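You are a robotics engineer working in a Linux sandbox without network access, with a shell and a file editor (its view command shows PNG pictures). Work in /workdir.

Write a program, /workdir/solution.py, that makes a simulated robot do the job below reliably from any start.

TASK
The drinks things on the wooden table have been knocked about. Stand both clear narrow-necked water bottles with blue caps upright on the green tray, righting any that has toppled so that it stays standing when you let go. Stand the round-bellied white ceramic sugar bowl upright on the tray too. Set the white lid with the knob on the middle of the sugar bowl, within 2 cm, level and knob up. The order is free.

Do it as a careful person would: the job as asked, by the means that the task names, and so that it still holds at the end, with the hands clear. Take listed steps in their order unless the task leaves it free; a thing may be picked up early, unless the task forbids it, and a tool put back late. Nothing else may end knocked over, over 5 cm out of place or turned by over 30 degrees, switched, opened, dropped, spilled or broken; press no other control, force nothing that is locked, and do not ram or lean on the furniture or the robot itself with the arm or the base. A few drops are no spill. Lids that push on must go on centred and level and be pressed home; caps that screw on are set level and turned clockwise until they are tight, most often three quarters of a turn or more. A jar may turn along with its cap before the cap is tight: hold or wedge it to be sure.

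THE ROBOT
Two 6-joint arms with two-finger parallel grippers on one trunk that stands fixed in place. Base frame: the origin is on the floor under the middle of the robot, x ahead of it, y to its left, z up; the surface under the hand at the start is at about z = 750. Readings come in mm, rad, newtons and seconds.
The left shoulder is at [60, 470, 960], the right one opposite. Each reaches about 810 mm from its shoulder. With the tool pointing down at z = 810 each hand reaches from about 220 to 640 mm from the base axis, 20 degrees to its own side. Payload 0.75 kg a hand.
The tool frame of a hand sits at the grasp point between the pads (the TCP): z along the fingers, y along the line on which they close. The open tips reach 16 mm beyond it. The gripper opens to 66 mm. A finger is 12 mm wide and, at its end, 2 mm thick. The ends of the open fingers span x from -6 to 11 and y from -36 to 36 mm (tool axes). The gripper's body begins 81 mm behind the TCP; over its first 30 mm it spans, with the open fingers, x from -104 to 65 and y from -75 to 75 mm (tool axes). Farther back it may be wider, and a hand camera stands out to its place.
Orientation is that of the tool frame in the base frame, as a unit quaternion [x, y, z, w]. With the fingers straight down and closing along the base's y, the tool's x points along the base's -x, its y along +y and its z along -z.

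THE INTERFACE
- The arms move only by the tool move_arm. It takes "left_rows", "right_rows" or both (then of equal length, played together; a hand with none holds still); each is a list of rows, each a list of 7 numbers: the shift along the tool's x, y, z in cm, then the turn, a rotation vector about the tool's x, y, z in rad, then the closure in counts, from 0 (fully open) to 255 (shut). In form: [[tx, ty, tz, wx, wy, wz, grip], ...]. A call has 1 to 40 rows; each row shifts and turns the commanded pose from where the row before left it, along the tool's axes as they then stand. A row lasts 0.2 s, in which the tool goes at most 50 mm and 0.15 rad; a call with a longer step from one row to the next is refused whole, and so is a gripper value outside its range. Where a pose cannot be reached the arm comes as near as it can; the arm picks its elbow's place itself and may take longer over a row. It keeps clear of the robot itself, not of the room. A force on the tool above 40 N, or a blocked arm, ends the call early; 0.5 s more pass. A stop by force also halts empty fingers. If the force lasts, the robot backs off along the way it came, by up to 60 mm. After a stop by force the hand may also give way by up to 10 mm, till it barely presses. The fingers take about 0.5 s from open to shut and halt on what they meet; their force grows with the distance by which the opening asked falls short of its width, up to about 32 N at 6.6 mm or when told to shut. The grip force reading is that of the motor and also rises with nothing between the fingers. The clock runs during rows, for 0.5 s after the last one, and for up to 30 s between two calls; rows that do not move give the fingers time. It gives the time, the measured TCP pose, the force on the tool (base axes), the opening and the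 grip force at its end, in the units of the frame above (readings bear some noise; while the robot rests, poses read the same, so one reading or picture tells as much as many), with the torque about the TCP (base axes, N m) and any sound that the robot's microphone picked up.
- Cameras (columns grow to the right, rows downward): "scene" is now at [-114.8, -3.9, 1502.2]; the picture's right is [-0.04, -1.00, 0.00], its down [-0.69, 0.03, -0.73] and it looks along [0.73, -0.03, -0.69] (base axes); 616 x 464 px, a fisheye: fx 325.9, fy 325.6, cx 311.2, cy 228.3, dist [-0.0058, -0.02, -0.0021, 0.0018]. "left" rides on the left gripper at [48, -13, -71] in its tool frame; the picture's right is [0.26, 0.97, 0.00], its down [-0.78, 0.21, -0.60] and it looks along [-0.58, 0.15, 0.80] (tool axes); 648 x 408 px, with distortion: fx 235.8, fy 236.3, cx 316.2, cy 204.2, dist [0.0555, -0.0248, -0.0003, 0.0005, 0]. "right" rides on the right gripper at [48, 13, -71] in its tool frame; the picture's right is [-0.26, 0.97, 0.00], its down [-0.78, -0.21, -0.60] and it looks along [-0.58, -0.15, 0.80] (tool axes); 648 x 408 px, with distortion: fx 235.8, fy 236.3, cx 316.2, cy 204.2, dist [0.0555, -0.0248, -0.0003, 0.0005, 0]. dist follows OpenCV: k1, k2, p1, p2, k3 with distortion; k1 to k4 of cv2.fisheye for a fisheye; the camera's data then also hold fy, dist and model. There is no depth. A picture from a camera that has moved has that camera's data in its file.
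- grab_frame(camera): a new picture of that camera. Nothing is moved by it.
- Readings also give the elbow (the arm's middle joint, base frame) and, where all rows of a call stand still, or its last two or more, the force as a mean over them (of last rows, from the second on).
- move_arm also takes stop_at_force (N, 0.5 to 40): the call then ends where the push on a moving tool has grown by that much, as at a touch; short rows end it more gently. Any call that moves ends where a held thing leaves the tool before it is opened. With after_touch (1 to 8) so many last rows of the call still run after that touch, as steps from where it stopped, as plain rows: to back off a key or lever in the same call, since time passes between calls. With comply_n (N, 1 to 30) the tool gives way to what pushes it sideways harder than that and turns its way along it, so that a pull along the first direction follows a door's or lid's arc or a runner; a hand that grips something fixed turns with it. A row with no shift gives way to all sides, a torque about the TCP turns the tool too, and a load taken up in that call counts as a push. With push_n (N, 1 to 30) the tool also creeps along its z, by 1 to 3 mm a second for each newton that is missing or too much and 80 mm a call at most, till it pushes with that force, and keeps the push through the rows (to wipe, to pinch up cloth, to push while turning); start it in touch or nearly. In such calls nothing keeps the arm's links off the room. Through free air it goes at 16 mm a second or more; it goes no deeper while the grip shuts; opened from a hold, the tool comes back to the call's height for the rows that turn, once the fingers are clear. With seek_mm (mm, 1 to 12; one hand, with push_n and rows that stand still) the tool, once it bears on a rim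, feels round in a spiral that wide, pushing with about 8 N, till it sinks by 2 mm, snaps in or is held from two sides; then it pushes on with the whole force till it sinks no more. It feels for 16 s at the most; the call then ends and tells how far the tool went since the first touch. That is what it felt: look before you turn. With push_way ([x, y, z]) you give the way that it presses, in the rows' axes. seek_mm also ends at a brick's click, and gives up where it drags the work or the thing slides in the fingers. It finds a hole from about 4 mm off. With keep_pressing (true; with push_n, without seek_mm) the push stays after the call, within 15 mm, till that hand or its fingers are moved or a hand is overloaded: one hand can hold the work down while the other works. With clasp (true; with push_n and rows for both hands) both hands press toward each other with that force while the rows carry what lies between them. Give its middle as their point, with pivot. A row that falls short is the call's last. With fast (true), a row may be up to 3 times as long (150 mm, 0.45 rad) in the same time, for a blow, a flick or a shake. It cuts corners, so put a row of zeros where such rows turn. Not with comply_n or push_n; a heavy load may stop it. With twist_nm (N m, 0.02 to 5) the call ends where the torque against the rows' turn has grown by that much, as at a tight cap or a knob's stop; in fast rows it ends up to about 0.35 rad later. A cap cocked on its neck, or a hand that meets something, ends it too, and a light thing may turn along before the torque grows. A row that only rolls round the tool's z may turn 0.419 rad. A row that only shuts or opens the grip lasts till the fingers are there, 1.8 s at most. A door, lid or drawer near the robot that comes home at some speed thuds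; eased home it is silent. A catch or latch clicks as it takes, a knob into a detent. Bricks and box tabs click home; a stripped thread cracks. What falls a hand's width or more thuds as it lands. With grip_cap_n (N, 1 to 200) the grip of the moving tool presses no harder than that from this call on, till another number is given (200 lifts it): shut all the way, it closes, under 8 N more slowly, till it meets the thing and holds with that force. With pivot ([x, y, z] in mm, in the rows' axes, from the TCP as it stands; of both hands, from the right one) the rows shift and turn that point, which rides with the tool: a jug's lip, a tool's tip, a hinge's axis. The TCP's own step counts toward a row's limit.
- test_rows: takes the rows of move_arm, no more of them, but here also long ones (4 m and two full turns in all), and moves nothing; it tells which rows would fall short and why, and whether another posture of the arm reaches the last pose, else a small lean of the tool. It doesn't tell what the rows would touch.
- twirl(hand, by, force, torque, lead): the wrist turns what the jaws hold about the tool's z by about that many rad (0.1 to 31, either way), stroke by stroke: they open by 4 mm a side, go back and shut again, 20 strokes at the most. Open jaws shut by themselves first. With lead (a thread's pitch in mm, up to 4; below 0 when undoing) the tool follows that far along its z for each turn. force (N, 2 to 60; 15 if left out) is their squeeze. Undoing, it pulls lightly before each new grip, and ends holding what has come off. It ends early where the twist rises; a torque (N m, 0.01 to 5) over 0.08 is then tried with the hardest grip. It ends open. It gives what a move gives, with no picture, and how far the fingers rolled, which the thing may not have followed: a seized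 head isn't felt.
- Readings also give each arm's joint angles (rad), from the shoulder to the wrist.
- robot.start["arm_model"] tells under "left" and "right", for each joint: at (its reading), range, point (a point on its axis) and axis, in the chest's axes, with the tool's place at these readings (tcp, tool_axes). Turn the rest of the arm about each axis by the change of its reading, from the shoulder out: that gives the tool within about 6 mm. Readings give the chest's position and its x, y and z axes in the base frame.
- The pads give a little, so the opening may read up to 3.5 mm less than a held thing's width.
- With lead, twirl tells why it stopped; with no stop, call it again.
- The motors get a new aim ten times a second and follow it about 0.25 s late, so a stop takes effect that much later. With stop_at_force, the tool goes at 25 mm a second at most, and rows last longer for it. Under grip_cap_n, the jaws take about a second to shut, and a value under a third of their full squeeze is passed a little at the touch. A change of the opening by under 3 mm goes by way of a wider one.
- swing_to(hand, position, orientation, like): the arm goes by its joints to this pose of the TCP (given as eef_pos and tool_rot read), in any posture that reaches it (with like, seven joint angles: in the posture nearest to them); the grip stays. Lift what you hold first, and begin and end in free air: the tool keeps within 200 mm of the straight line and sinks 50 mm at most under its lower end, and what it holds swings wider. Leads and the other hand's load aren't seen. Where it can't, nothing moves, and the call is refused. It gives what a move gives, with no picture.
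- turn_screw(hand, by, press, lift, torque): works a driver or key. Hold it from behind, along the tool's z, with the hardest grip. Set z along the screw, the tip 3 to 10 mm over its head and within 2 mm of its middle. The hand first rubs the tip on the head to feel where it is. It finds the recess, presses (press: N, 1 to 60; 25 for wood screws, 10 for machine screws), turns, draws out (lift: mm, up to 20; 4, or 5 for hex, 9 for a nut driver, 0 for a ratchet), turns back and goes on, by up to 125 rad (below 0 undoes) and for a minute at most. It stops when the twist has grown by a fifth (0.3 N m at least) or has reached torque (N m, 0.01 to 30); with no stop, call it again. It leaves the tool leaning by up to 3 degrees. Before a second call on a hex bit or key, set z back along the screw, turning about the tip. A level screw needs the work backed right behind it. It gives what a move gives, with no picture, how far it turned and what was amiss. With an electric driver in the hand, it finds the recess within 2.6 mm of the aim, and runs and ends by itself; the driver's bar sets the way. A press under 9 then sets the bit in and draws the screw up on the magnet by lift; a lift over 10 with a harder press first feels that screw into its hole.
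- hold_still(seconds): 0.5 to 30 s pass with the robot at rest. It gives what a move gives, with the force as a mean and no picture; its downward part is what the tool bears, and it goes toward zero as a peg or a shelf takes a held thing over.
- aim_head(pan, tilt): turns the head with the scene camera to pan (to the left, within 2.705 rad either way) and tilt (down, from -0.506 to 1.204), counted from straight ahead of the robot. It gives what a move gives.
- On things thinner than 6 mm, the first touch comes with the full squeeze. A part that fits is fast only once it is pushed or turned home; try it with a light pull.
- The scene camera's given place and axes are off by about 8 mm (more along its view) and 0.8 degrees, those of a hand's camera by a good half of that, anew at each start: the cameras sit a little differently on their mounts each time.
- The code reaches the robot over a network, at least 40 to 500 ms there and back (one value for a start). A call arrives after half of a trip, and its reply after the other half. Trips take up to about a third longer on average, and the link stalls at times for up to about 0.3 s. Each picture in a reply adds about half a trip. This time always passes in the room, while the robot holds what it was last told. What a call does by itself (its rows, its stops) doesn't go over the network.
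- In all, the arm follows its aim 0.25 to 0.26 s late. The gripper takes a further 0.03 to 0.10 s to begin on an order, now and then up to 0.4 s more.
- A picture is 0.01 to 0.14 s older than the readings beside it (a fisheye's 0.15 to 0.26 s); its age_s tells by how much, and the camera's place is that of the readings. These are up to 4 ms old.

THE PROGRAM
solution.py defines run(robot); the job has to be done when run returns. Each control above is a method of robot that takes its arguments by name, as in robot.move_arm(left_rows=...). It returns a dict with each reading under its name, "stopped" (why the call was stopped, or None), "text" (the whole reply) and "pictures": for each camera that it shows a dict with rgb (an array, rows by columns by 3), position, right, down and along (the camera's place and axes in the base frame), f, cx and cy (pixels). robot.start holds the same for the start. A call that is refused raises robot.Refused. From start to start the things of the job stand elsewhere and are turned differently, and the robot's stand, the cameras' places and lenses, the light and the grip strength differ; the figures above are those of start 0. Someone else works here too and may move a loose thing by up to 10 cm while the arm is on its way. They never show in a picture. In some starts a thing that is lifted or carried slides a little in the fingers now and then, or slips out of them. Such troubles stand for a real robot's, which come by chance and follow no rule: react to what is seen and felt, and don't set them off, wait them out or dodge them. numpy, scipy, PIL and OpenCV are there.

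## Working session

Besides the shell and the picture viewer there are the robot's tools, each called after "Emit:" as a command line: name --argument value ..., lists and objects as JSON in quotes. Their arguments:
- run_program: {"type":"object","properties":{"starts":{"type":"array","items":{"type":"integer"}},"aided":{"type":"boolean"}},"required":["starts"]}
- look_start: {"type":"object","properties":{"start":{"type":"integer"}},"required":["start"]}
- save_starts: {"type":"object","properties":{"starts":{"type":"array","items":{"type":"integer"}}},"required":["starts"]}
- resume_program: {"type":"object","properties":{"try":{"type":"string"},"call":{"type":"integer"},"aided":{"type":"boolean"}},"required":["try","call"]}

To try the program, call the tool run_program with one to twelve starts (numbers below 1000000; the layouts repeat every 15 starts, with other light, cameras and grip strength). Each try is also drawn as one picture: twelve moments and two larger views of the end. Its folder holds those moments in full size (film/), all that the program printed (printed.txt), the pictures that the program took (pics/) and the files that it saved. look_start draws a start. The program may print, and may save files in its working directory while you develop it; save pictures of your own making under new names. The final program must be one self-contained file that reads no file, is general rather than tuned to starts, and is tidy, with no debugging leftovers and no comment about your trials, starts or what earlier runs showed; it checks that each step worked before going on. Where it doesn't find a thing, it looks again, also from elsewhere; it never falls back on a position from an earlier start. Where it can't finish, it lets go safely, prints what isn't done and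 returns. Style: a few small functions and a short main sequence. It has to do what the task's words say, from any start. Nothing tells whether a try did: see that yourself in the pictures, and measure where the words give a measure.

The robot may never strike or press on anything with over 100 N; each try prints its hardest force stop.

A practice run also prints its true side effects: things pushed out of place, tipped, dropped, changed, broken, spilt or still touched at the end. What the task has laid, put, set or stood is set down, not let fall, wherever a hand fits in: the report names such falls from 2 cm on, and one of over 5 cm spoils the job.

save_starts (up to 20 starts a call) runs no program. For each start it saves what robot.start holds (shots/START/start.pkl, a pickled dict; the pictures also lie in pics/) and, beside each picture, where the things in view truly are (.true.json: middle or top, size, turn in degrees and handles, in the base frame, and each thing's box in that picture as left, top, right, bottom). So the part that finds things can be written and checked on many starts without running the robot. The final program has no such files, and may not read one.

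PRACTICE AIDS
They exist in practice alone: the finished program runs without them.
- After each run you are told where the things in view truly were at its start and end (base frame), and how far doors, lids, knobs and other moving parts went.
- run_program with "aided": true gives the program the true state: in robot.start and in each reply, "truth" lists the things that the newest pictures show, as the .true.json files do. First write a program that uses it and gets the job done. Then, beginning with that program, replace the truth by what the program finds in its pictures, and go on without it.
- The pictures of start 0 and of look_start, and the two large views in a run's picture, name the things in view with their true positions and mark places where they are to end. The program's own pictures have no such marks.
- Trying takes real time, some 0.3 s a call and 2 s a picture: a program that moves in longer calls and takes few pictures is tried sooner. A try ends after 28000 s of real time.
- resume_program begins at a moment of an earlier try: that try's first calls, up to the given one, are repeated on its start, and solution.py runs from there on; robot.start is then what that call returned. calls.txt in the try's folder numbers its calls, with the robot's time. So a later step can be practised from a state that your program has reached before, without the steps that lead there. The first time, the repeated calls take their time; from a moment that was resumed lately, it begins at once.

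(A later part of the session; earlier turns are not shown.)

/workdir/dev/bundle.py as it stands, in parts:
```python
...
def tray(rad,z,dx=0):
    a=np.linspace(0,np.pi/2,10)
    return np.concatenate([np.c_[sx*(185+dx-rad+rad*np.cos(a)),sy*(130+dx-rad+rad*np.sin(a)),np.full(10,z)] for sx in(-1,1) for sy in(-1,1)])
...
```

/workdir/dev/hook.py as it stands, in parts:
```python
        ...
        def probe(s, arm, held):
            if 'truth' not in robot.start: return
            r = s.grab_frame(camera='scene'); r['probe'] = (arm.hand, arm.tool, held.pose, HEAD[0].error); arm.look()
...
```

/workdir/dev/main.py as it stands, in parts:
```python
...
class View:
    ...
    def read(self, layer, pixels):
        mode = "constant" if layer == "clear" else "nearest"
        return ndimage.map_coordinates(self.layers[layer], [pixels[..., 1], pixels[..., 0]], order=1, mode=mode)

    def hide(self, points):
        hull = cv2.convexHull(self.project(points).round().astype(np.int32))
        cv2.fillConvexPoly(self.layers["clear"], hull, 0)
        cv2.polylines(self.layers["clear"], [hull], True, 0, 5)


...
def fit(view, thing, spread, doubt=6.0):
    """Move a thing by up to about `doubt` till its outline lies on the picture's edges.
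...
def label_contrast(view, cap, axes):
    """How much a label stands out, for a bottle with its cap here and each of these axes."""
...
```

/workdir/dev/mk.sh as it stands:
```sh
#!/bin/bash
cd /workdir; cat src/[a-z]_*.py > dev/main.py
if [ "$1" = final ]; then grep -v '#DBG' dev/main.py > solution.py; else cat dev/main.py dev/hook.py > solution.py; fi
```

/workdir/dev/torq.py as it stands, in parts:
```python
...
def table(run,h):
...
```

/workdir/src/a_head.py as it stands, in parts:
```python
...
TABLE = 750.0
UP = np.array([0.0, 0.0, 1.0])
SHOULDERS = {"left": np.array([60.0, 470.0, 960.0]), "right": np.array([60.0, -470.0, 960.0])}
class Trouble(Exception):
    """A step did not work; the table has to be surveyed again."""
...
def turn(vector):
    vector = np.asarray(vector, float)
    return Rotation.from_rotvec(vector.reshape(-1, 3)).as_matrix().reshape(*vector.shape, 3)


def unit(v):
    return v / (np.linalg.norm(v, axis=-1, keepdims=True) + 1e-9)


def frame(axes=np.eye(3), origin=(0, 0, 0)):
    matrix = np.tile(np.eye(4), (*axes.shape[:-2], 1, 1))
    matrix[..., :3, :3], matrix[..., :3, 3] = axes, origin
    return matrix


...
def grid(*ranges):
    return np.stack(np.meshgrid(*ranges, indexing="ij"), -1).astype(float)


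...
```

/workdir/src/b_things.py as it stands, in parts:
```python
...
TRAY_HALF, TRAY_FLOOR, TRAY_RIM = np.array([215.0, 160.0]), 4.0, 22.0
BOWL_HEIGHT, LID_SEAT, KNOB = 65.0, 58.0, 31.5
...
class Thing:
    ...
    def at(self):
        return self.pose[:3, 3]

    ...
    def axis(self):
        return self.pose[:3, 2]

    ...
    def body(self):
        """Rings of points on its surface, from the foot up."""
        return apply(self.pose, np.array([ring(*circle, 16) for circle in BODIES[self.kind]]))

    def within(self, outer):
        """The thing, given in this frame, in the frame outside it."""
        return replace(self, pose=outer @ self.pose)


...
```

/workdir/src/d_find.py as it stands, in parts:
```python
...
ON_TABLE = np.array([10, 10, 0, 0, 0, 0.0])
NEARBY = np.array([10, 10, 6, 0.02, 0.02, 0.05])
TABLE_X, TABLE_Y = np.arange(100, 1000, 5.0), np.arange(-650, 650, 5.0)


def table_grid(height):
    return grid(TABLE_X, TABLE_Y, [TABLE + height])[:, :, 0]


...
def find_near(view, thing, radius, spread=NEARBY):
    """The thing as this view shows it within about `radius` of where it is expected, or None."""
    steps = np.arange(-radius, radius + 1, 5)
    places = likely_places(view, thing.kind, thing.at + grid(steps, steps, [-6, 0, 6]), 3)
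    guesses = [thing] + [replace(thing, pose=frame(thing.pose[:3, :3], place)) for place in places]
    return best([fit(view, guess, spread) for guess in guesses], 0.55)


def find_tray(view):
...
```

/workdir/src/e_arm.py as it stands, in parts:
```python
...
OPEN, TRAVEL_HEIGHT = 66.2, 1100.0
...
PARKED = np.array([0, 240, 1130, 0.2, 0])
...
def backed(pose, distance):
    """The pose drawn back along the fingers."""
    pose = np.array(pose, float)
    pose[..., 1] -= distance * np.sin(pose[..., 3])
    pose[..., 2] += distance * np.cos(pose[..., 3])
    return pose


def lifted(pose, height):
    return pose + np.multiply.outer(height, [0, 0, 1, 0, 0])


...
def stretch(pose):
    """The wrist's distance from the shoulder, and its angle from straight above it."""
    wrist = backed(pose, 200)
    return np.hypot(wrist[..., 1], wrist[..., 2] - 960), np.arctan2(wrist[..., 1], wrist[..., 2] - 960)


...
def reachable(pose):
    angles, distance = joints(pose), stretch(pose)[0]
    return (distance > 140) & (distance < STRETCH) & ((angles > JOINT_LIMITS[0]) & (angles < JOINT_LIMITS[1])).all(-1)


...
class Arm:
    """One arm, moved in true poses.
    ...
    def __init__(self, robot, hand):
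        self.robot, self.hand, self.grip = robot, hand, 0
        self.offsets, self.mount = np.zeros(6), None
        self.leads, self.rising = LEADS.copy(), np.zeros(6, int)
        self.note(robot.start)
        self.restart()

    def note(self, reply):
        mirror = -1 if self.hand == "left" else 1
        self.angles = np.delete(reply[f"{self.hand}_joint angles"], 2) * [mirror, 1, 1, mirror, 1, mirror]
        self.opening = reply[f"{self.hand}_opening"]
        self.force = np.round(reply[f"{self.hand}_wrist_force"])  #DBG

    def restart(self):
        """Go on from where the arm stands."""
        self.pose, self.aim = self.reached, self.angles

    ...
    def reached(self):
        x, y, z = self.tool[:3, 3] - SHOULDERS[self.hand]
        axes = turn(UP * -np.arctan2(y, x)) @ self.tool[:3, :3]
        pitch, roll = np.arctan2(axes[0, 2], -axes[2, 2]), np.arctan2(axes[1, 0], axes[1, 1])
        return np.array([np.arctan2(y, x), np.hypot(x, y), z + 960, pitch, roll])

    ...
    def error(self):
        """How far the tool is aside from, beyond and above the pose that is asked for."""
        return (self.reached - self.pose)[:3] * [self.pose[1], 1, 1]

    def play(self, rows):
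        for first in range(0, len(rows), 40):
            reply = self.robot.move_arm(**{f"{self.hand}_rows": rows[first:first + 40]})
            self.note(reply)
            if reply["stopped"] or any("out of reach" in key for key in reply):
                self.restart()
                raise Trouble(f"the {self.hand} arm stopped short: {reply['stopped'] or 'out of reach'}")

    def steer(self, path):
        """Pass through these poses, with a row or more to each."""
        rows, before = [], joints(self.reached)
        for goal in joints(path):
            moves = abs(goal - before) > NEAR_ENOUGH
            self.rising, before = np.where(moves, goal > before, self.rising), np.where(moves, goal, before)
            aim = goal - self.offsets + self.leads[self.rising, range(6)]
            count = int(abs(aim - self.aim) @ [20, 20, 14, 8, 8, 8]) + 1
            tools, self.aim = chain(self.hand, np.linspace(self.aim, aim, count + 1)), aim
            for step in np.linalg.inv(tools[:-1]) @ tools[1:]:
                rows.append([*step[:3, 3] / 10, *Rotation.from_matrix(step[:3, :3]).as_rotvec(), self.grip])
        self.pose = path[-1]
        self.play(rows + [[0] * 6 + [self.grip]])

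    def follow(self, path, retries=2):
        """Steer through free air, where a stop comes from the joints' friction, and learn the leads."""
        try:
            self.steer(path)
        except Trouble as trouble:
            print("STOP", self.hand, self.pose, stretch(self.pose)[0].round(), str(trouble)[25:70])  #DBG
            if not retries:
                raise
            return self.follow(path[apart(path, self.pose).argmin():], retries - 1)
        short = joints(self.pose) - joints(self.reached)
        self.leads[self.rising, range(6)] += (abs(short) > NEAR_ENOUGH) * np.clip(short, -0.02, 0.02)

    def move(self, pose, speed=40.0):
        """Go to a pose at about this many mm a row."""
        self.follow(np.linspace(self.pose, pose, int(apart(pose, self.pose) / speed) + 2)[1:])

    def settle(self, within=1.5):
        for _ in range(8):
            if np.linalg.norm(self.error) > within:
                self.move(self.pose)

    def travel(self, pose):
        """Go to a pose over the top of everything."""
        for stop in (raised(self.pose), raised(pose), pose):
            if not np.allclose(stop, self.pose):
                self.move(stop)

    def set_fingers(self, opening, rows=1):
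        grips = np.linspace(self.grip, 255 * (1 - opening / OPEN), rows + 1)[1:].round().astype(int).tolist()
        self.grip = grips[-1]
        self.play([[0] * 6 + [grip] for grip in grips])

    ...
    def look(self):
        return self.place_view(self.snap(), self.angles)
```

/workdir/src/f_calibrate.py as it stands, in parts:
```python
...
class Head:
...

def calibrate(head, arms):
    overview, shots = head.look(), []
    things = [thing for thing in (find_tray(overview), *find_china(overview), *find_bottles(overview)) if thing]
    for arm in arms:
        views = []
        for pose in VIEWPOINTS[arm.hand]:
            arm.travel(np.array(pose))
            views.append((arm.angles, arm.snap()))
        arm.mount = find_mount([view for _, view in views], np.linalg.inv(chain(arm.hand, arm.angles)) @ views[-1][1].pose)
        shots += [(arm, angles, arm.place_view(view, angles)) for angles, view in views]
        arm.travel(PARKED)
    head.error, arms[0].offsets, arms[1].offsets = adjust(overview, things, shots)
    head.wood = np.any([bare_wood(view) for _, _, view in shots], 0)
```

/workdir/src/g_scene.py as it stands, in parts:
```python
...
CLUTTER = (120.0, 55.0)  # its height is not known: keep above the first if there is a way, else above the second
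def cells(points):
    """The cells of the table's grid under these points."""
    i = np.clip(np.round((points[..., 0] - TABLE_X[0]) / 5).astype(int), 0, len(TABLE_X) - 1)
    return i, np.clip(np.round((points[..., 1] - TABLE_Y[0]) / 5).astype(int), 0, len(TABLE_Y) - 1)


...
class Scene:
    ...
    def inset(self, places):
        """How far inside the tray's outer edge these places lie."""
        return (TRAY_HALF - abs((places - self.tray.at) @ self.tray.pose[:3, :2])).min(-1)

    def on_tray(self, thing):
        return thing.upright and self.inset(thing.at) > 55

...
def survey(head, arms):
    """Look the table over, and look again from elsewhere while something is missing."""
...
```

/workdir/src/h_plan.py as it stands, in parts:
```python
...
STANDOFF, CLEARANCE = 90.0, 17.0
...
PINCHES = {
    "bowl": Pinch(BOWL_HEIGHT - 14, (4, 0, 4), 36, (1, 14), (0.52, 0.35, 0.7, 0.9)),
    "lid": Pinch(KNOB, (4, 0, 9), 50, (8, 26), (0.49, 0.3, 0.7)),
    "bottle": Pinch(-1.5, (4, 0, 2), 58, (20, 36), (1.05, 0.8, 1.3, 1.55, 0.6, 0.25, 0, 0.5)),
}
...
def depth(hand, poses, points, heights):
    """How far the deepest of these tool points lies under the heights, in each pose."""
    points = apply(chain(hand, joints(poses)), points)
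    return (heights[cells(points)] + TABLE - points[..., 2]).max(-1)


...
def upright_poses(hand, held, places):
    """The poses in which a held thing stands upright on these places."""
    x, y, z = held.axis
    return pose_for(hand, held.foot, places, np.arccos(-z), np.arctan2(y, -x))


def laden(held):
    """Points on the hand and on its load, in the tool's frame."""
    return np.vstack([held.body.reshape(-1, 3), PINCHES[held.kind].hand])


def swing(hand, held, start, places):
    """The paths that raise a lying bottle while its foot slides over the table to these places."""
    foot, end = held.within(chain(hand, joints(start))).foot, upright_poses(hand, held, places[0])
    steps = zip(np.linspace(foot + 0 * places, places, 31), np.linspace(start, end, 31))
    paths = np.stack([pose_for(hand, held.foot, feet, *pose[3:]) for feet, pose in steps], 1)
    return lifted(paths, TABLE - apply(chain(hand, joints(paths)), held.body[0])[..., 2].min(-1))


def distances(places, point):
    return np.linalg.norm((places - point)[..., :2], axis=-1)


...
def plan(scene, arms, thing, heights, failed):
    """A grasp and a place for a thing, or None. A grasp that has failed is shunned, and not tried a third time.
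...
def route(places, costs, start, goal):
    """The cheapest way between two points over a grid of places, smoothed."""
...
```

```bash
cd /workdir; cat src/h_plan.py src/i_handle.py src/j_main.py; cat dev/hook.py
```

```text
# ---------------------------------------------------------------- planning

STANDOFF, CLEARANCE = 90.0, 17.0
LIFTING_REACH = 630.0  # from farther off the shoulder hardly lifts a full bottle
WRIST = np.vstack([grid([30, 68], [-30, 30], [-64]).reshape(-1, 3),
                   grid(np.linspace(-104, 65, 5), np.linspace(-75, 75, 5), [-81, -120]).reshape(-1, 3),
                   grid([-50, 0, 50], [-50, 0, 50], [-165, -210, -250]).reshape(-1, 3)])


@dataclass
class Pinch:
    """How a kind of thing is held."""
    height: float  # of the pinched part over the thing's origin
    point: tuple  # where that part lies in the tool's frame
    opening: float  # of the fingers on the way in and out
    widths: tuple  # between which the fingers halt on it
    pitches: tuple  # to be tried in this order

    @property
    def hand(self):
        """Points on the open hand, in the tool's frame."""
        finger = FINGER + [0, self.opening / 2, 0]
        return np.vstack([finger, finger * [1, -1, 1], WRIST])


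PINCHES = {
    "bowl": Pinch(BOWL_HEIGHT - 14, (4, 0, 4), 36, (1, 14), (0.52, 0.35, 0.7, 0.9)),
    "lid": Pinch(KNOB, (4, 0, 9), 50, (8, 26), (0.49, 0.3, 0.7)),
    "bottle": Pinch(-1.5, (4, 0, 2), 58, (20, 36), (1.05, 0.8, 1.3, 1.55, 0.6, 0.25, 0, 0.5)),
}
WALL_RADIUS, WALL_LEAN = 38.5, 0.22


@dataclass(frozen=True)
class Grasp:
    arm: Arm
    pitch: float
    side: int  # which of the bowl's walls is pinched; 0 for other things

    def pose(self, thing):
        pinch, (x, y, _) = PINCHES[thing.kind], thing.at - SHOULDERS[self.arm.hand]
        axis = thing.axis @ turn(UP * np.arctan2(y, x)) @ turn([0, np.pi - self.pitch, 0])
        roll = np.arctan2(-axis[1], -axis[0]) + np.arcsin(self.side * WALL_LEAN / (np.hypot(*axis[:2]) + 1e-9))
        roll = np.clip(roll, -2.9, 2.9)
        axis = axis @ turn(UP * roll)
        origin = pinch.point - pinch.height * axis - self.side * WALL_RADIUS * unit([0, 1, 0] - axis[1] * axis)
        return pose_for(self.arm.hand, origin, thing.at, self.pitch, roll)

    def held(self, thing):
        """The thing in the tool's frame."""
        return thing.within(np.linalg.inv(chain(self.arm.hand, joints(self.pose(thing)))))


def depth(hand, poses, points, heights):
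    """How far the deepest of these tool points lies under the heights, in each pose."""
    points = apply(chain(hand, joints(poses)), points)
    return (heights[cells(points)] + TABLE - points[..., 2]).max(-1)


def accessible(hand, kind, poses, heights):
    """Whether the open hand gets into these poses and out again; a straight wrist can't be steered there."""
    way = np.array([backed(poses, distance) for distance in np.linspace(0, STANDOFF, 4)])
    bent = abs(joints(way)[..., 4]) > 0.08
    return (reachable(way) & bent & (depth(hand, way, PINCHES[kind].hand, heights) < -3)).all(0)


def upright_poses(hand, held, places):
    """The poses in which a held thing stands upright on these places."""
    x, y, z = held.axis
    return pose_for(hand, held.foot, places, np.arccos(-z), np.arctan2(y, -x))


def laden(held):
    """Points on the hand and on its load, in the tool's frame."""
    return np.vstack([held.body.reshape(-1, 3), PINCHES[held.kind].hand])


def swing(hand, held, start, places):
    """The paths that raise a lying bottle while its foot slides over the table to these places."""
    foot, end = held.within(chain(hand, joints(start))).foot, upright_poses(hand, held, places[0])
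    steps = zip(np.linspace(foot + 0 * places, places, 31), np.linspace(start, end, 31))
    paths = np.stack([pose_for(hand, held.foot, feet, *pose[3:]) for feet, pose in steps], 1)
    return lifted(paths, TABLE - apply(chain(hand, joints(paths)), held.body[0])[..., 2].min(-1))


def distances(places, point):
    return np.linalg.norm((places - point)[..., :2], axis=-1)


def goal_places(scene, thing, server):
    """The places where a thing may end, and their worth: apart from other things and the rim, near the arm."""
    if thing.kind == "lid":
        return scene.bowl.at[None] + UP * LID_SEAT, np.zeros(1)
    places = table_grid(TRAY_FLOOR)[::2, ::2]
    places = places[scene.inset(places) > 70]
    room = np.min([np.full(len(places), 135)] + [distances(places, other.at) for other in scene.things if other is not thing], 0)
    out_of_the_way = 0.25 * distances(places, thing.at) * (thing.kind == "bottle")
    return places, room + np.minimum(scene.inset(places), 90) + out_of_the_way - 0.4 * distances(places, SHOULDERS[server])


def relay_places(thing, server, heights):
    """Free places from which the serving arm can take a thing, and their worth."""
    places = (table_grid(0) + heights[..., None] * UP)[::2, ::2]
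    room = 5 * ndimage.distance_transform_edt(heights <= TRAY_FLOOR)[::2, ::2]
    reach = distances(places, SHOULDERS[server])
    good = (room > 40) & (reach > 300) & ((reach < LIFTING_REACH - 25) | (places[..., 2] > TABLE))
    return places[good], (np.minimum(room, 75) - 0.1 * reach - 0.1 * distances(places, thing.foot))[good]


def grasps(arm, thing, heights):
    """The ways in which an arm can take a thing so that it can stand it upright."""
    for pitch in PINCHES[thing.kind].pitches:
        for side in (1, -1) if thing.kind == "bowl" else (0,):
            grasp = Grasp(arm, pitch, side)
            pose, tip = grasp.pose(thing), -grasp.held(thing).axis[2]
            liftable = thing.kind != "bottle" or (-0.3 < tip < 0.85 and pose[1] < LIFTING_REACH)
            if liftable and accessible(arm.hand, thing.kind, pose, heights):
                yield grasp


def rate_places(grasp, thing, places, heights):
    """What it costs to stand a thing on each place with this grasp; infinite where that can't be done."""
    hand, held = grasp.arm.hand, grasp.held(thing)
    poses, costs = upright_poses(hand, held, places), np.zeros(len(places))
    free = (depth(hand, poses, held.body.reshape(-1, 3), heights) < 1) | (places[:, 2] > TABLE + TRAY_RIM)
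    good = free & accessible(hand, thing.kind, poses, heights)
    if not thing.upright and good.any():
        paths = swing(hand, held, grasp.pose(thing), places[good])[:, 2::2]
        costs[good] = np.where(reachable(paths), 3 * depth(hand, paths, laden(held), heights), np.inf).mean(1)
    return np.where(good, costs, np.inf)


def plan(scene, arms, thing, heights, failed):
    """A grasp and a place for a thing, or None. A grasp that has failed is shunned, and not tried a third time.

    The arm nearer to the tray serves it. What it can't reach, or what lies, is first stood where it can."""
    server, helper = sorted(arms, key=lambda arm: distances(scene.tray.at, SHOULDERS[arm.hand]))
    goals, relays = goal_places(scene, thing, server.hand), relay_places(thing, server.hand, heights)
    for arm, (places, worth) in ((server, goals if thing.upright else relays), (helper, relays)):
        options = []
        for rank, grasp in enumerate(grasps(arm, thing, heights)):
            if (failures := failed.count((thing.kind, grasp))) < 2:
                values = worth - rate_places(grasp, thing, places, heights) - 8 * rank - 12 * failures
                options += [(value, grasp, place) for value, place in zip(values, places) if value > -np.inf]
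        if options:
            return max(options, key=lambda option: option[0])[1:]
    return None


def route(places, costs, start, goal):
    """The cheapest way between two points over a grid of places, smoothed."""
    first, last = (np.unravel_index(distances(places, point).argmin(), costs.shape) for point in (start, goal))
    moves = np.array([(i, j) for i in (-1, 0, 1) for j in (-1, 0, 1) if i or j])
    totals = np.full(costs.shape, np.inf)
    totals[last] = 0
    for _ in range(sum(costs.shape)):
        options = np.array([np.roll(totals, -move, (0, 1)) + costs * np.hypot(*move) for move in moves])
        totals = np.minimum(totals, options.min(0))
    way = [first]
    while way[-1] != last:
        way.append(tuple((way[-1] + moves[options[:, way[-1][0], way[-1][1]].argmin()]) % costs.shape))
    smooth = ndimage.gaussian_filter1d([places[cell] for cell in way], 1.5, axis=0, mode="nearest")
    return np.vstack([[*start[:2], TABLE], smooth[1:-1], [*goal[:2], TABLE]])


def low_path(arm, held, place, heights):
    """The way to a place that keeps an upright load nearest to the table."""
    places, points = table_grid(0)[::2, ::2], laden(held)
    poses = upright_poses(arm.hand, held, places)
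    risks = (depth(arm.hand, poses, points, heights) / TRAY_RIM) ** 2 + 100 * ~reachable(lifted(poses, CLEARANCE))
    way = route(places, 1 + risks + ndimage.gaussian_filter(risks, 1.2), held.within(arm.tool).at, place)
    path = upright_poses(arm.hand, held, way)
    needed = np.where(distances(way, way[0]) > 25, depth(arm.hand, path, points, heights), 0)
    ramps = -6.0 * np.maximum(abs(np.arange(-12, 13)) - 1, 0)
    print("  path: lift", needed.max().round(), "unreachable", (~reachable(path)).sum(), "n", len(path))  #DBG
    floor = max(place[2], held.within(arm.tool).foot[2]) - TABLE
    return lifted(path, np.maximum(ndimage.grey_dilation(needed, structure=ramps), 0 * floor) + CLEARANCE)


# ---------------------------------------------------------------- handling

def sight(arm, thing, radius):
    found = find_near(arm.look(), thing, radius)
    print("  see", thing.kind, found and f"{found.at - thing.at} {found.score:.2f}", "err", arm.error.round(1))  #DBG
    if found is None:
        raise Trouble(f"the {thing.kind} is not where it was")
    return found


def pick(grasp, thing):
    """Home in on a thing by the hand's camera and take it; returns it in the tool's frame."""
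    arm = grasp.arm
    arm.set_fingers(PINCHES[thing.kind].opening)
    arm.travel(backed(grasp.pose(thing), STANDOFF))
    for distance, radius in ((STANDOFF, 25), (40, 10), (0, 5)):
        arm.move(backed(grasp.pose(thing), distance), speed=15)
        arm.settle()
        thing = sight(arm, thing, radius)
    arm.move(grasp.pose(thing))
    arm.settle()
    arm.set_fingers(0)
    print("  gripped", arm.opening, "err", arm.error.round(1))  #DBG
    check_hold(arm, thing)
    return grasp.held(thing)


def check_hold(arm, thing):
    least, most = PINCHES[thing.kind].widths
    if not least < arm.opening < most:
        raise Trouble(f"the {thing.kind} is not in the {arm.hand} hand")


def carry(arm, held, place, heights):
    """Carry a thing low over the table till it hangs upright over a place; returns it as it is held then."""
    path = low_path(arm, held, place, heights)
    arm.move(path[0], speed=10)
    arm.settle(within=4)
    for piece in np.array_split(path[1:], len(path) // 6 + 1):
        check_hold(arm, held)
        arm.follow(piece)
        print("    carry", arm.opening, arm.error.round(1), "F", arm.force, "D", stretch(arm.pose)[0].round())  #DBG
        if held.kind == "bottle": arm.robot.probe(arm, held)  #DBG
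    return held


def set_down(arm, beyond):
    """Lower the hand till what it holds bears on something, and take the pressure off."""
    start, lags = arm.pose, [arm.error[2]]
    for drop in range(4, beyond, 4):
        arm.steer(lifted(start, -drop)[None])
        lags.append(arm.error[2])
        if len(lags) > 4 and lags[-1] - lags[-4] > 9:
            break
    print("    down", np.array(lags), "at", arm.reached[2] - start[2], arm.error)  #DBG
    arm.steer(arm.reached[None])


def let_go(arm, opening):
    arm.set_fingers(max(arm.opening - 2, 0))
    arm.set_fingers(arm.opening + 12, rows=3)
    arm.set_fingers(opening)
    print("    released", arm.error)  #DBG
    arm.move(backed(lifted(arm.pose, 3), STANDOFF), speed=12)


def aim_lid(arm, held, scene, heights):
    """Bring the lid beside the bowl, where the camera sees both; returns the pose that seats it."""
    seat = scene.bowl.at + UP * LID_SEAT
    outward = unit((seat - SHOULDERS[arm.hand]) * [1, 1, 0])
    across = np.cross(UP, outward)
    beside = seat - 20 * outward + 95 * across * np.sign(across @ (arm.tool[:3, 3] - seat))
    held = carry(arm, held, beside, heights)
    arm.move(lifted(upright_poses(arm.hand, held, beside), 25), speed=15)
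    arm.settle(within=3)
    view = arm.look()
    lid = fit(view, held.within(arm.tool), [3, 3, 3, 0.08, 0.08, 0])
    view.hide(lid.body.reshape(-1, 3))
    bowl = find_near(view, scene.bowl, 25)
    print("  lid in hand", (lid.at - held.within(arm.tool).at).round(1), lid.axis * 57, round(lid.score, 2), "bowl", bowl and f"{bowl.at} {bowl.score:.2f}")  #DBG
    if bowl is None:
        raise Trouble("the bowl is not where it was")
    seat = upright_poses(arm.hand, lid.within(np.linalg.inv(arm.tool)), bowl.at + UP * LID_SEAT)
    arm.move(lifted(seat, 22), speed=15)
    return seat


def move_thing(scene, thing, heights, grasp, place):
    arm = grasp.arm
    print(f"move {thing.kind} {arm.hand} pitch {grasp.pitch} side {grasp.side} to {place.round()}")  #DBG
    held = pick(grasp, thing)
    if thing.kind == "lid" and place[2] > TABLE + TRAY_RIM:
        pose = aim_lid(arm, held, scene, heights)
    else:
        pose = upright_poses(arm.hand, carry(arm, held, place, heights), place)
    arm.move(lifted(pose, 14), speed=10)
    arm.settle()
    set_down(arm, 60)
    arm.look()  #DBG
    let_go(arm, PINCHES[thing.kind].opening)
    arm.look()  #DBG


def withdraw(arm):
    """Put down whatever the hand still holds, and park."""
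    if arm.grip == 255:
        if arm.opening > 1:
            set_down(arm, 160)
        let_go(arm, min(arm.opening + 30, OPEN))
    arm.travel(PARKED)
    arm.set_fingers(OPEN)


# ---------------------------------------------------------------- the job

ROUNDS = 12


def undone(scene):
    """The things that are not in their places yet, in the order to take them in."""
    things = [scene.bowl] if scene.bowl and not scene.on_tray(scene.bowl) else []
    if scene.bowl and scene.lid and distances(scene.lid.at, scene.bowl.at) > 20:
        things.append(scene.lid)
    return things + sorted((bottle for bottle in scene.bottles if not scene.on_tray(bottle)), key=lambda bottle: not bottle.upright)


def work(scene, arms):
    """Move the first thing that can be moved."""
    for thing in undone(scene):
        for heights in (scene.heights(thing, clutter) for clutter in CLUTTER):
            if (thing is not scene.lid or scene.on_tray(scene.bowl)) and (found := plan(scene, arms, thing, heights)):
                return move_thing(scene, thing, heights, *found)
    raise Trouble("nothing can be moved")


def run(robot):
    head, arms = Head(robot), [Arm(robot, "left"), Arm(robot, "right")]
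    for arm in arms:
        arm.travel(PARKED)
    calibrate(head, arms)
    for _ in range(ROUNDS):
        scene = survey(head, arms)
        if not undone(scene):
            return
        try:
            work(scene, arms)
        except Trouble as trouble:
            print("Trouble:", trouble)
        for arm in arms:
            withdraw(arm)


_run = run
def run(robot):
    import pickle, traceback
    np.set_printoptions(precision=1, suppress=True, linewidth=200)
    log = [robot.start]
    class Rec:
        start = robot.start; Refused = robot.Refused
        def probe(s, arm, held):
            if 'truth' not in robot.start: return
            r = s.grab_frame(camera='scene'); r['probe'] = (arm.hand, arm.tool, held.pose, HEAD[0].error); arm.look()
        def __getattr__(s, name):
            def call(**kw):
                r = getattr(robot, name)(**kw); r['call'] = (name, kw); log.append(r); return r
            return call
    views, HEAD = [], []
    hinit = Head.__init__
    def hspy(s, r): hinit(s, r); HEAD.append(s)
    Head.__init__ = hspy
    init = View.__init__
    def spy(s, picture): init(s, picture); views.append(s)
    View.__init__ = spy
    import sys; real = sys.stdout; sys.stdout = open('out.txt', 'w')
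    try: _run(Rec())
    except Exception: traceback.print_exc(file=sys.stdout)
    finally:
        sys.stdout.close(); sys.stdout = real
        T = open('out.txt').read().splitlines(); print('moves', [l.split()[1][:4] + l.split()[2][0] for l in T if l.startswith('move')], *[l[:90] for l in T if l[:1].isupper()], sep='|')
        V = [(v.picture, v.pose, v.layers['clear'] > .5) for v in views]
        pickle.dump((log, V), open('log.pkl', 'wb'))
```

```bash
cd /workdir; cat dev/t_tilt.py dev/t_plan.py dev/sub.py dev/load.py dev/pics.py; grep -h "STOP\|Trouble" runs/*/out.txt | head; cat runs/009_start0/out.txt | cut -c1-200 | tail -50
```

```text
from load import *
def probes(run):
    log,V=pickle.load(open(f'/workdir/runs/{run}/log.pkl','rb'))
    for i,r in enumerate(log):
        if 'probe' in r:
            hand,tool,held,err=r['probe'];v=View(r['pictures']['scene']);v.pose=v.pose@nudge(err)
            th=Thing('bottle',tool@held);T=r['truth'] if isinstance(r['truth'],list) else r['truth']['things']
            T=T+[t for t in log[i+1]['truth']]
            mid=th.at-103*th.axis
            B=[t for t in T if t['name']=='water bottle'];C=[t for t in T if t['name']=='lid']
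            b=min(B,key=lambda t:np.linalg.norm(t['centre']-mid),default=None);c=min(C,key=lambda t:np.linalg.norm(t['centre']-th.at),default=None)
            if b and c: yield i,hand,tool,th,v,np.array(b['centre']),np.array(c['centre']),b
if __name__=='__main__':
  for run in sys.argv[1:]:
    for i,hand,tool,th,v,b,c,bb in probes(run):
        ax=unit(c-b);R=tool[:3,:3]
        piv=np.degrees(np.cross(th.axis,ax)@R)
        print(i,hand,'elev',np.degrees(np.arcsin(th.axis[2])).round(),'true',90-bb['tilt'],'turn(tool)',piv,'cap off',(c-th.at),'foot z',bb['foot_top_z'][0]-750,'plan',(th.body[...,2].min()-750).round())
from load import *
ims=[]
for f in sorted(glob.glob('runs/005*/log.pkl')):
    if 'start4' in f or 'start12' in f: continue
    ov,shots,arms,truth=load(f);t0=time.time()
    sc=Scene(ov,np.any([bare_wood(v) for _,_,v in shots],0))
    for _,_,v in shots[4:]+shots[:4]:
        if sc.missing: sc.add(v)
    HH=sc.heights;orig=[replace(t) for t in sc.things];m=sc.heights(None,0)>0
    sc.wood=sc.wood|ndimage.binary_dilation(sc.heights(None,55)!=55,iterations=3)
    A=list(arms.values());print(f,sc.missing,[b.at for b in sc.bottles])
    im=cv2.applyColorMap(np.clip(sc.heights(None,120)*2,0,255).astype(np.uint8),cv2.COLORMAP_JET);im=cv2.resize(im,None,fx=2,fy=2,interpolation=0)
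    for k in range(8):
        U=undone(sc)
        if not U: break
        for t,c in [(t,c) for t in U for c in CLUTTER]:
            p=plan(sc,A,t,sc.heights(t,c)) if t is not sc.lid or sc.on_tray(sc.bowl) else None
            if p: break
        else: print('stuck');break
        g,place=p;g.arm.pose=g.pose(t);held=g.held(t);goal=upright_poses(g.arm.hand,held,place)
        print('  ',t.kind,c,g.arm.hand,g.pitch,g.side,place,end='')
        g.arm.angles=joints(g.arm.pose)-g.arm.offsets;path=low_path(g.arm,held,place,sc.heights(t,c))
        for i,j in zip(*cells(chain(g.arm.hand,joints(path))[:,:3,3])): cv2.circle(im,(2*int(j),2*int(i)),2,(255,255,255),-1)
        t.pose=held.within(chain(g.arm.hand,joints(goal))).pose
    ims.append(im[::-1,::-1]);print(time.time()-t0)
mont(ims,'v/a.png',3,1)
def sub(f,a,b):
    f='/workdir/src/'+f;s=open(f).read(); assert s.count(a)==1,(f,a,s.count(a)); open(f,'w').write(s.replace(a,b))
def cut(f,a,b,new):
    f='/workdir/src/'+f;s=open(f).read(); i=s.index(a);j=s.index(b,i) if b else len(s); open(f,'w').write(s[:i]+new+s[j:])
import sys,pickle,glob,time,warnings; sys.path.insert(0,'/workdir/dev'); warnings.simplefilter('ignore')
from main import *
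from mont import mont
np.set_printoptions(precision=1,suppress=True,linewidth=200)
class Fake:
    def grab_frame(s,camera): return s.next
def load(f):
    log=pickle.load(open(f,'rb'));rb=Fake();rb.start=log[0]
    arms={h:Arm(rb,h) for h in SHOULDERS};shots=[]
    for r in log[1:]:
        if 'left_eef_pos' in r:
            for a in arms.values(): a.note(r)
        for h in r['pictures']:
            if h=='scene': ov=View(r['pictures'][h]);truth=r['truth']
            else: rb.next=r;shots.append((arms[h],arms[h].angles,arms[h].snap()))
    for a in arms.values():
        S=[s for s in shots if s[0] is a]
        a.mount=find_mount([s[2] for s in S],np.linalg.inv(chain(a.hand,S[0][1]))@S[0][2].pose)
        for _,q,v in S: a.place_view(v,q)
    things=[find_tray(ov),*find_china(ov),*find_bottles(ov)]
    adjust(ov,things,shots)
    return ov,shots,arms,truth
def logview(run):
    log,V=pickle.load(open(f'/workdir/runs/{run}/log.pkl','rb'))
    P=[p for r in log[1:] for p in r['pictures'].values()]
    def view(n):
        pic,pose,clear=[v for v in V if v[0] is P[n]][0];v=View(pic);v.pose=pose;v.layers['clear']=clear.astype(np.float32);return v
    return log,view
def draw(v,things,scale=1,reach=None):
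    im=v.picture['rgb'][...,::-1].copy();im[...,2][v.layers['clear']==0]+=40;im=cv2.resize(im,None,fx=scale,fy=scale)
    for t in things:
        for p in v.project(apply(t.pose,outline(v,SHAPES[t.kind],t.pose)[0])): cv2.circle(im,tuple(((p+.5)*scale-.5).round().astype(int)),1,(0,0,255),-1)
        if reach:
            for p in trace_thing(v,t,reach).pixels: cv2.circle(im,tuple(((p+.5)*scale-.5).round().astype(int)),1,(0,255,0),-1)
    return im
import sys,pickle,cv2,numpy as np; sys.path.insert(0,'/workdir/dev')
from mont import mont
log,V=pickle.load(open(f'/workdir/runs/{sys.argv[1]}/log.pkl','rb'))
P=[(i,k,p) for i,r in enumerate(log) if i for k,p in r['pictures'].items()]
if len(sys.argv)==2: print(' '.join(f'{n}:{k[0]}{i}' for n,(i,k,p) in enumerate(P)))
else:
    idx=eval('np.r_['+sys.argv[2]+']')
    mont([P[n][2]['rgb'][...,::-1] for n in idx],'/workdir/v/a.png',int(sys.argv[3]) if len(sys.argv)>3 else 3,float(sys.argv[4]) if len(sys.argv)>4 else .8,[f'{n}:{P[n][0]}' for n in idx])
Trouble: the bowl is not where it was
Trouble: the bowl is not where it was
Trouble: the bowl is not where it was
Trouble: the bowl is not where it was
Trouble: the left arm stopped short: stopped in row 3 (left hand): the force on the tool passed its limit at 40 N (the readings are from after the stop); the commanded pose is now the measured one
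Trouble: the lid is not where it was
Trouble: the left arm stopped short: stopped in row 2 (left hand): the force on the tool passed its limit at 40 N (the readings are from after the stop); the commanded pose is now the measured one
Trouble: the left arm stopped short: stopped in row 2 (left hand): the force on the tool passed its limit at 40 N (the readings are from after the stop); the commanded pose is now the measured one
Trouble: the left arm stopped short: stopped in row 2 (left hand): the force on the tool passed its limit at 40 N (the readings are from after the stop); the commanded pose is now the measured one
Trouble: the left arm stopped short: stopped in row 13 (left hand): the force on the tool passed its limit at 40 N (the readings are from after the stop); the commanded pose is now the measured one
  gripped 29.7 err [-0.6  0.8  0.4]
  path: lift 22.0 unreachable 0 n 33
    carry 29.4 [-1.1 -1.1 -6.9] F [-10.  10.  -6.] D 342.0
    carry 29.4 [ 1.6 -1.   1. ] F [-14.   8.  -6.] D 376.0
    carry 29.8 [-2.   0.7 -0.4] F [-14.   7.  -8.] D 410.0
    carry 29.8 [ 1.4  0.8 -1.4] F [-16.   8.  -9.] D 451.0
    carry 29.8 [ 0.4 -1.  -0.8] F [-19.   8.  -8.] D 491.0
    carry 29.8 [ 0.5 -0.6 -2.7] F [-23.  11.  -9.] D 535.0
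    down [-0.8  3.5 -0.6  0.5  0.8  3.2  7.4 11.5] at -16.47258071710621 [ 2.6  2.7 11.5]
    released [1.5 0.7 0.2]
survey tray[706, 210, 750]0.76 bowl[637, 316, 750]0.82 lid[637, 316, 808]0.00 bottle[646, 182, 959]0.98 bottle[349, -152, 782]0.90
move bottle right pitch 0.25 side 0 to [310. -70. 750.]
  see bottle [-1.8  3.4  2. ] 0.97 err [-0.4  0.5  1.4]
  see bottle [-0.5 -1.8 -5.9] 0.70 err [-1.1  0.9  0. ]
  see bottle [-0.7  3.4  6.3] 0.86 err [ 0.2  0.2 -1. ]
  gripped 29.6 err [ 0.2  0.7 -0.4]
  path: lift 18.0 unreachable 0 n 41
    carry 29.2 [-0.6 -1.7 -1.1] F [-9. -9.  3.] D 397.0
    carry 29.2 [-0.8 -0.7 -2.4] F [ -2.   1. -11.] D 406.0
    carry 29.1 [1.2 1.3 0.5] F [11. 11. -6.] D 403.0
    carry 29.1 [-1.6 -2.  -3.3] F [12. 13. -8.] D 386.0
    carry 29.1 [-1.1 -1.7 -4. ] F [ 11.  14. -10.] D 356.0
    carry 29.1 [-0.6  0.5  1.4] F [ 12.  13. -10.] D 321.0
    carry 29.1 [-0.7 -1.  -1.7] F [4. 2. 5.] D 279.0
    down [ 1.   4.   3.4  4.5  4.3  4.2  7.2 11.1 15.2] at -16.836956973753672 [ 1.1  2.7 15.2]
    released [-0.9  0.1  0.4]
survey tray[706, 210, 750]0.76 bowl[637, 316, 750]0.81 lid[637, 316, 808]0.00 bottle[645, 182, 959]0.99 bottle[356, -44, 959]0.96
move bottle left pitch 1.3 side 0 to [770. 350. 754.]
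  see bottle [-1.   2.6 -0. ] 0.94 err [ 0.1 -1.  -1. ]
  see bottle [ 0.3 -0.1 -1.2] 0.91 err [-0.4  0.1 -0.4]
  see bottle [ 1.6 -1.3  0.7] 0.79 err [0.3 0.7 0.1]
  gripped 28.4 err [0.6 0.4 1.2]
  path: lift 22.0 unreachable 0 n 78
    carry 28.4 [-0.3 -1.7  0.9] F [ 11. -15. -10.] D 358.0
    carry 28.3 [-1.4 -0.4  2.7] F [ 10. -12. -12.] D 310.0
    carry 28.3 [-0.2 -0.   3.1] F [ 11. -11.  -9.] D 266.0
    carry 28.3 [0.1 0.2 1.9] F [ 10. -12. -11.] D 226.0
    carry 28.3 [-0.3 -0.4  2. ] F [ 13.  -9. -13.] D 204.0
    carry 28.7 [ 0.5 -2.  -2.3] F [ 13.  -7. -11.] D 201.0
    carry 28.7 [ 2.7 -0.5 -0.4] F [-12.  -0.   0.] D 200.0
    carry 28.7 [-1.4  0.9  1.9] F [-13.   2.  -3.] D 234.0
    carry 28.7 [-0.5  0.  -0.8] F [-14.  -2.  -3.] D 279.0
    carry 28.6 [-0.5 -0.3 -1.5] F [-15.   0.  -2.] D 329.0
    carry 28.6 [ 3.5 -1.1 -0.8] F [-15.   1.  -4.] D 382.0
    carry 28.2 [ 0.6 -1.1 -1.4] F [-18.   1.  -3.] D 432.0
    carry 28.2 [ 1.1  1.4 -1.3] F [-21.   0.  -4.] D 483.0
    carry 28.1 [-0.6 -1.6  0.1] F [-25.   2.  -4.] D 538.0
    down [-1.1 -1.1 -0.4  1.5  1.2  3.3  7.1 11.7] at -16.306558714489483 [ 0.1  1.1 11.7]
    released [-0.4  0.3 -0.3]
survey tray[706, 210, 750]0.72 bowl[637, 316, 750]0.83 lid[637, 316, 808]0.00 bottle[645, 182, 959]0.98 bottle[765, 342, 959]0.70
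```

```bash
cd /workdir; cat > /tmp/e1.py <<'EOF'
import sys; sys.path.insert(0,'dev'); from sub import *
sub('e_arm.py','''        self.robot, self.hand, self.grip = robot, hand, 0
''','''        self.robot, self.hand, self.grip, self.trail = robot, hand, 0, []
''')
sub('e_arm.py','''            reply = self.robot.move_arm(**{f"{self.hand}_rows": rows[first:first + 40]})
            self.note(reply)
''','''            try:
                reply = self.robot.move_arm(**{f"{self.hand}_rows": rows[first:first + 40]})
            except self.robot.Refused as refusal:
                self.restart()
                raise Trouble(f"the {self.hand} arm refused a move: {refusal}")
            self.note(reply)
''')
sub('e_arm.py','''        self.play(rows + [[0] * 6 + [self.grip]])
''','''        self.play(rows + [[0] * 6 + [self.grip]])
        self.trail += list(path)
''')
sub('e_arm.py','''        try:
            self.steer(path)
''','''        was_holding = self.holding
        try:
            self.steer(path)
''')
sub('e_arm.py','''            if not retries:
''','''            if not retries or self.holding != was_holding:
''')
sub('e_arm.py','''    @property
    def tool(self):
''','''    @property
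    def holding(self):
        return self.grip == 255 and self.opening > 1

    @property
    def tool(self):
''')
cut('h_plan.py','def low_path',None,'''def ramped(lifts):
    """Heights along a path that are no lower than these, with ramps to and from each step."""
    return ndimage.grey_dilation(lifts, structure=-6.0 * np.maximum(abs(np.arange(-12, 13)) - 1, 0))


def low_path(arm, held, place, heights):
    """The way to a place that keeps an upright load nearest to the table."""
    places, points, start = table_grid(0)[::2, ::2], laden(held), held.within(arm.tool).foot
    poses = upright_poses(arm.hand, held, places)
    risks = (depth(arm.hand, poses, points, heights) / TRAY_RIM) ** 2 + 100 * ~reachable(lifted(poses, CLEARANCE))
    way = route(places, 1 + risks + ndimage.gaussian_filter(risks, 1.2), start, place)
    path = upright_poses(arm.hand, held, way)
    lifts = np.where(distances(way, start) > 25, depth(arm.hand, path, points, heights), heights[cells(start)])
    print("  path: lift", lifts.max().round(), "unreachable", (~reachable(path)).sum(), "n", len(path))  #DBG
    return lifted(path, ramped(lifts) + CLEARANCE)


''')
open('src/i_handle.py','w').write('''# ---------------------------------------------------------------- handling

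def sight(arm, thing, radius, spread):
    found = find_near(arm.look(), thing, radius, spread)
    print("  see", thing.kind, found and f"{found.at - thing.at} {found.score:.2f}", "err", arm.error.round(1))  #DBG
    if found is None:
        raise Trouble(f"the {thing.kind} is not where it was")
    return found


def check_hold(arm, thing):
    least, most = PINCHES[thing.kind].widths
    if not least < arm.opening < most:
        raise Trouble(f"the {thing.kind} is not in the {arm.hand} hand")


def pick(grasp, thing):
    """Home in on a thing by the hand's camera and take it; returns it in the tool's frame."""
    arm = grasp.arm
    arm.set_fingers(PINCHES[thing.kind].opening)
    arm.travel(backed(grasp.pose(thing), STANDOFF))
    for distance, radius, spread in ((STANDOFF, 25, NEARBY), (40, 10, CLOSE_BY), (0, 5, CLOSE_BY)):
        arm.move(backed(grasp.pose(thing), distance), speed=15)
        arm.settle()
        thing = sight(arm, thing, radius, spread)
    arm.move(grasp.pose(thing))
    arm.settle()
    arm.trail = [arm.pose]
    arm.set_fingers(0)
    print("  gripped", arm.opening, "err", arm.error.round(1))  #DBG
    check_hold(arm, thing)
    return grasp.held(thing)


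def carry(arm, held, path):
    arm.move(path[0], speed=10)
    arm.settle(within=4)
    for piece in np.array_split(path[1:], len(path) // 6 + 1):
        arm.follow(piece)
        print("    carry", arm.opening, arm.error.round(1), "F", arm.force, "D", stretch(arm.pose)[0].round())  #DBG
        if held.kind == "bottle" and not held.within(arm.tool).axis[2] > .999: arm.robot.probe(arm, held)  #DBG
        check_hold(arm, held)


def pivoted(view, held, tool):
    """A held bottle as the view shows it, for it may have pivoted between the pads."""
    turns = turn(np.outer(np.radians(np.arange(-40, 41)), [0, 1, 0])) @ held.pose[:3, :3]
    contrast = label_contrast(view, held.within(tool).at, turns[:, :, 2] @ tool[:3, :3].T)
    print("  pivot", contrast.argmax() - 40, contrast.max().round(), contrast[40].round())  #DBG
    return replace(held, pose=frame(turns[contrast.argmax()], held.at)) if contrast.max() > 40 else held


def right_up(head, arm, held, place, heights):
    """Raise a lying bottle on its foot till it hangs upright over a place; returns it as it is held then."""
    path = swing(arm.hand, held, arm.pose, place[None])[0]
    carry(arm, held, lifted(path, ramped(depth(arm.hand, path, held.body[0], np.minimum(heights, TRAY_RIM)))))
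    for _ in range(3):
        arm.move(lifted(upright_poses(arm.hand, held, place), CLEARANCE), speed=10)
        arm.robot.probe(arm, held)  #DBG
        seen = pivoted(head.look(), held, arm.tool)
        if seen.axis @ held.axis > np.cos(0.07):
            return held
        held = seen
    raise Trouble("the bottle does not hang upright")


def check_tray(view, tray):
    found = find_tray(view)
    print("  tray", found and f"{found.at - tray.at} {found.score:.2f}", fit(view, tray, ON_TABLE).score)  #DBG
    if found and distances(found.at, tray.at) > 20 and found.score > fit(view, tray, ON_TABLE).score:
        raise Trouble("the tray is not where it was")


def aim_lid(arm, held, bowl, heights):
    """Bring the lid beside the bowl, where the camera sees both, then over it; returns the pose that seats it."""
    outward = unit((bowl.at - SHOULDERS[arm.hand]) * [1, 1, 0])
    sides = bowl.at + UP * (LID_SEAT + 25) - 20 * outward + np.outer([-103, 103], np.cross(UP, outward))
    poses = upright_poses(arm.hand, held, sides)
    lifts = np.maximum(depth(arm.hand, poses, laden(held), heights) + CLEARANCE, 0)
    side = (distances(sides, arm.tool[:3, 3]) + 20 * lifts).argmin()
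    carry(arm, held, low_path(arm, held, sides[side], heights))
    arm.move(lifted(poses[side], lifts[side]), speed=15)
    arm.settle(within=3)
    view = arm.look()
    lid = fit(view, held.within(arm.tool), [3, 3, 3, 0.08, 0.08, 0])
    view.hide(lid.body.reshape(-1, 3))
    bowl = find_near(view, bowl, 25)
    print("  lid in hand", (lid.at - held.within(arm.tool).at).round(1), lid.axis * 57, round(lid.score, 2), "bowl", bowl and f"{bowl.at} {bowl.score:.2f}")  #DBG
    if bowl is None:
        raise Trouble("the bowl is not where it was")
    bowl = arm.robot.spoil(bowl)  #DBG
    seat = upright_poses(arm.hand, lid.within(np.linalg.inv(arm.tool)), bowl.at + UP * LID_SEAT)
    arm.move(lifted(seat, 22 + lifts[side]), speed=15)
    return seat


def set_down(arm):
    """Lower the hand till what it holds bears on something, and take the pressure off."""
    lags = []
    while arm.holding and arm.pose[2] > TABLE and (len(lags) < 4 or lags[-1] - lags[-4] < 9):
        arm.steer(lifted(arm.pose, -4)[None])
        lags.append(arm.error[2])
    print("    down", np.array(lags), arm.error)  #DBG
    arm.steer(arm.reached[None])


def let_go(arm, opening):
    """Open the fingers gently."""
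    arm.set_fingers(max(arm.opening - 2, 0))
    arm.set_fingers(min(arm.opening + 12, OPEN), rows=3)
    arm.set_fingers(opening)
    print("    released", arm.error)  #DBG


def move_thing(head, scene, thing, heights, grasp, place):
    arm = grasp.arm
    print(f"move {thing.kind} {arm.hand} pitch {grasp.pitch} side {grasp.side} to {place.round()}")  #DBG
    held = pick(grasp, thing)
    if place[2] > TABLE + TRAY_RIM:
        pose = aim_lid(arm, held, scene.bowl, heights)
    else:
        if thing.upright:
            carry(arm, held, low_path(arm, held, place, heights))
        else:
            held = right_up(head, arm, held, place, heights)
        check_tray(head.look(), scene.tray)
        pose = upright_poses(arm.hand, held, place)
    arm.move(lifted(pose, 14), speed=10)
    arm.settle()
    set_down(arm)
    arm.look()  #DBG
    let_go(arm, PINCHES[thing.kind].opening)
    arm.move(backed(lifted(arm.pose, 3), STANDOFF), speed=12)
    arm.look()  #DBG


def withdraw(arm):
    """Take back what the hand still holds, let go of it, and park."""
    if arm.holding:
        with suppress(Trouble):
            arm.follow(lifted(np.array(arm.trail[::-1]), 8))
        with suppress(Trouble):
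            set_down(arm)
    with suppress(Trouble):
        if arm.grip == 255:
            let_go(arm, min(arm.opening + 30, OPEN))
        arm.travel(PARKED)
        arm.set_fingers(OPEN)


''')
open('src/j_main.py','w').write('''# ---------------------------------------------------------------- the job

ROUNDS = 24


def undone(scene):
    """The things that are not in their places yet, in the order to take them in."""
    things = [scene.bowl] if scene.bowl and not scene.on_tray(scene.bowl) else []
    if scene.lid and not (scene.bowl and distances(scene.lid.at, scene.bowl.at) < 12):
        things.append(scene.lid)
    return things + sorted((bottle for bottle in scene.bottles if not scene.on_tray(bottle)), key=lambda bottle: not bottle.upright)


def next_move(scene, arms, failed):
    """The first thing that can be moved, with the heights round it, a grasp and a place; or None."""
    for thing in undone(scene) if scene.tray else ():
        if thing is not scene.lid or (scene.bowl and scene.on_tray(scene.bowl)):
            for heights in (scene.heights(thing, clutter) for clutter in CLUTTER):
                if found := plan(scene, arms, thing, heights, failed):
                    return thing, heights, *found
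    return None


def tidy_table(head, arms):
    """Move one thing after the other, with a new survey after each; returns the last survey."""
    failed = []
    for _ in range(ROUNDS):
        scene = survey(head, arms)
        if not (move := next_move(scene, arms, failed)):
            return scene
        thing, _, grasp, _ = move
        try:
            move_thing(head, scene, *move)
        except Trouble as trouble:
            print(f"Trying again: {trouble}")
            failed.append((thing.kind, grasp))
        withdraw(grasp.arm)
    return survey(head, arms)


def run(robot):
    head, arms = Head(robot), [Arm(robot, "left"), Arm(robot, "right")]
    try:
        calibrate(head, arms)
        scene = tidy_table(head, arms)
    except Trouble as trouble:
        print(f"Not done: {trouble}")
        return
    for name in scene.missing:
        print(f"Not done: the {name} was not found")
    for thing in undone(scene):
        print(f"Not done: the {thing.kind} at {thing.at.round()} is not in its place")
''')
sub('g_scene.py','return thing.upright and self.inset(thing.at) > 55','return self.tray is not None and thing.upright and self.inset(thing.at) > 55')
sub('f_calibrate.py','''def calibrate(head, arms):
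''','''def calibrate(head, arms):
    for arm in arms:
        arm.travel(PARKED)
''')
sub('d_find.py','''TABLE_X,''' if 0 else '''NEARBY = np.array([10, 10, 6, 0.02, 0.02, 0.05])
''','''NEARBY = np.array([10, 10, 6, 0.02, 0.02, 0.05])
CLOSE_BY = np.array([6, 6, 1.5, 0.02, 0.02, 0.05])
''')
EOF
python3 /tmp/e1.py; python3 - <<'EOF'
s=open('/workdir/dev/hook.py').read()
s=s.replace("        def __getattr__","        def spoil(s, bowl):\n            return replace(bowl, pose=frame(origin=bowl.at + SPOIL.pop(0))) if SPOIL else bowl\n        def __getattr__")
s=s.replace("_run = run\n","_run = run\nSPOIL = []\n")
open('/workdir/dev/hook.py','w').write(s)
EOF
grep -n "def find_near" -A8 src/d_find.py; dev/mk.sh; python3 -c "
import sys; sys.path.insert(0,'dev'); import main"
```

```text
23:def find_near(view, thing, radius, spread=NEARBY):
24-    """The thing as this view shows it within about `radius` of where it is expected, or None."""
25-    steps = np.arange(-radius, radius + 1, 5)
26-    places = likely_places(view, thing.kind, thing.at + grid(steps, steps, [-6, 0, 6]), 3)
27-    guesses = [thing] + [replace(thing, pose=frame(thing.pose[:3, :3], place)) for place in places]
28-    return best([fit(view, guess, spread) for guess in guesses], 0.55)
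29-
30-
31-def find_tray(view):
```

```bash
cd /workdir; python3 - <<'EOF'
import sys; sys.path.insert(0,'dev'); from sub import *
sub('d_find.py','grid(steps, steps, [-6, 0, 6])','grid(steps, steps, [-spread[2], 0, spread[2]])')
EOF
dev/mk.sh
```

```text
(no output)
```

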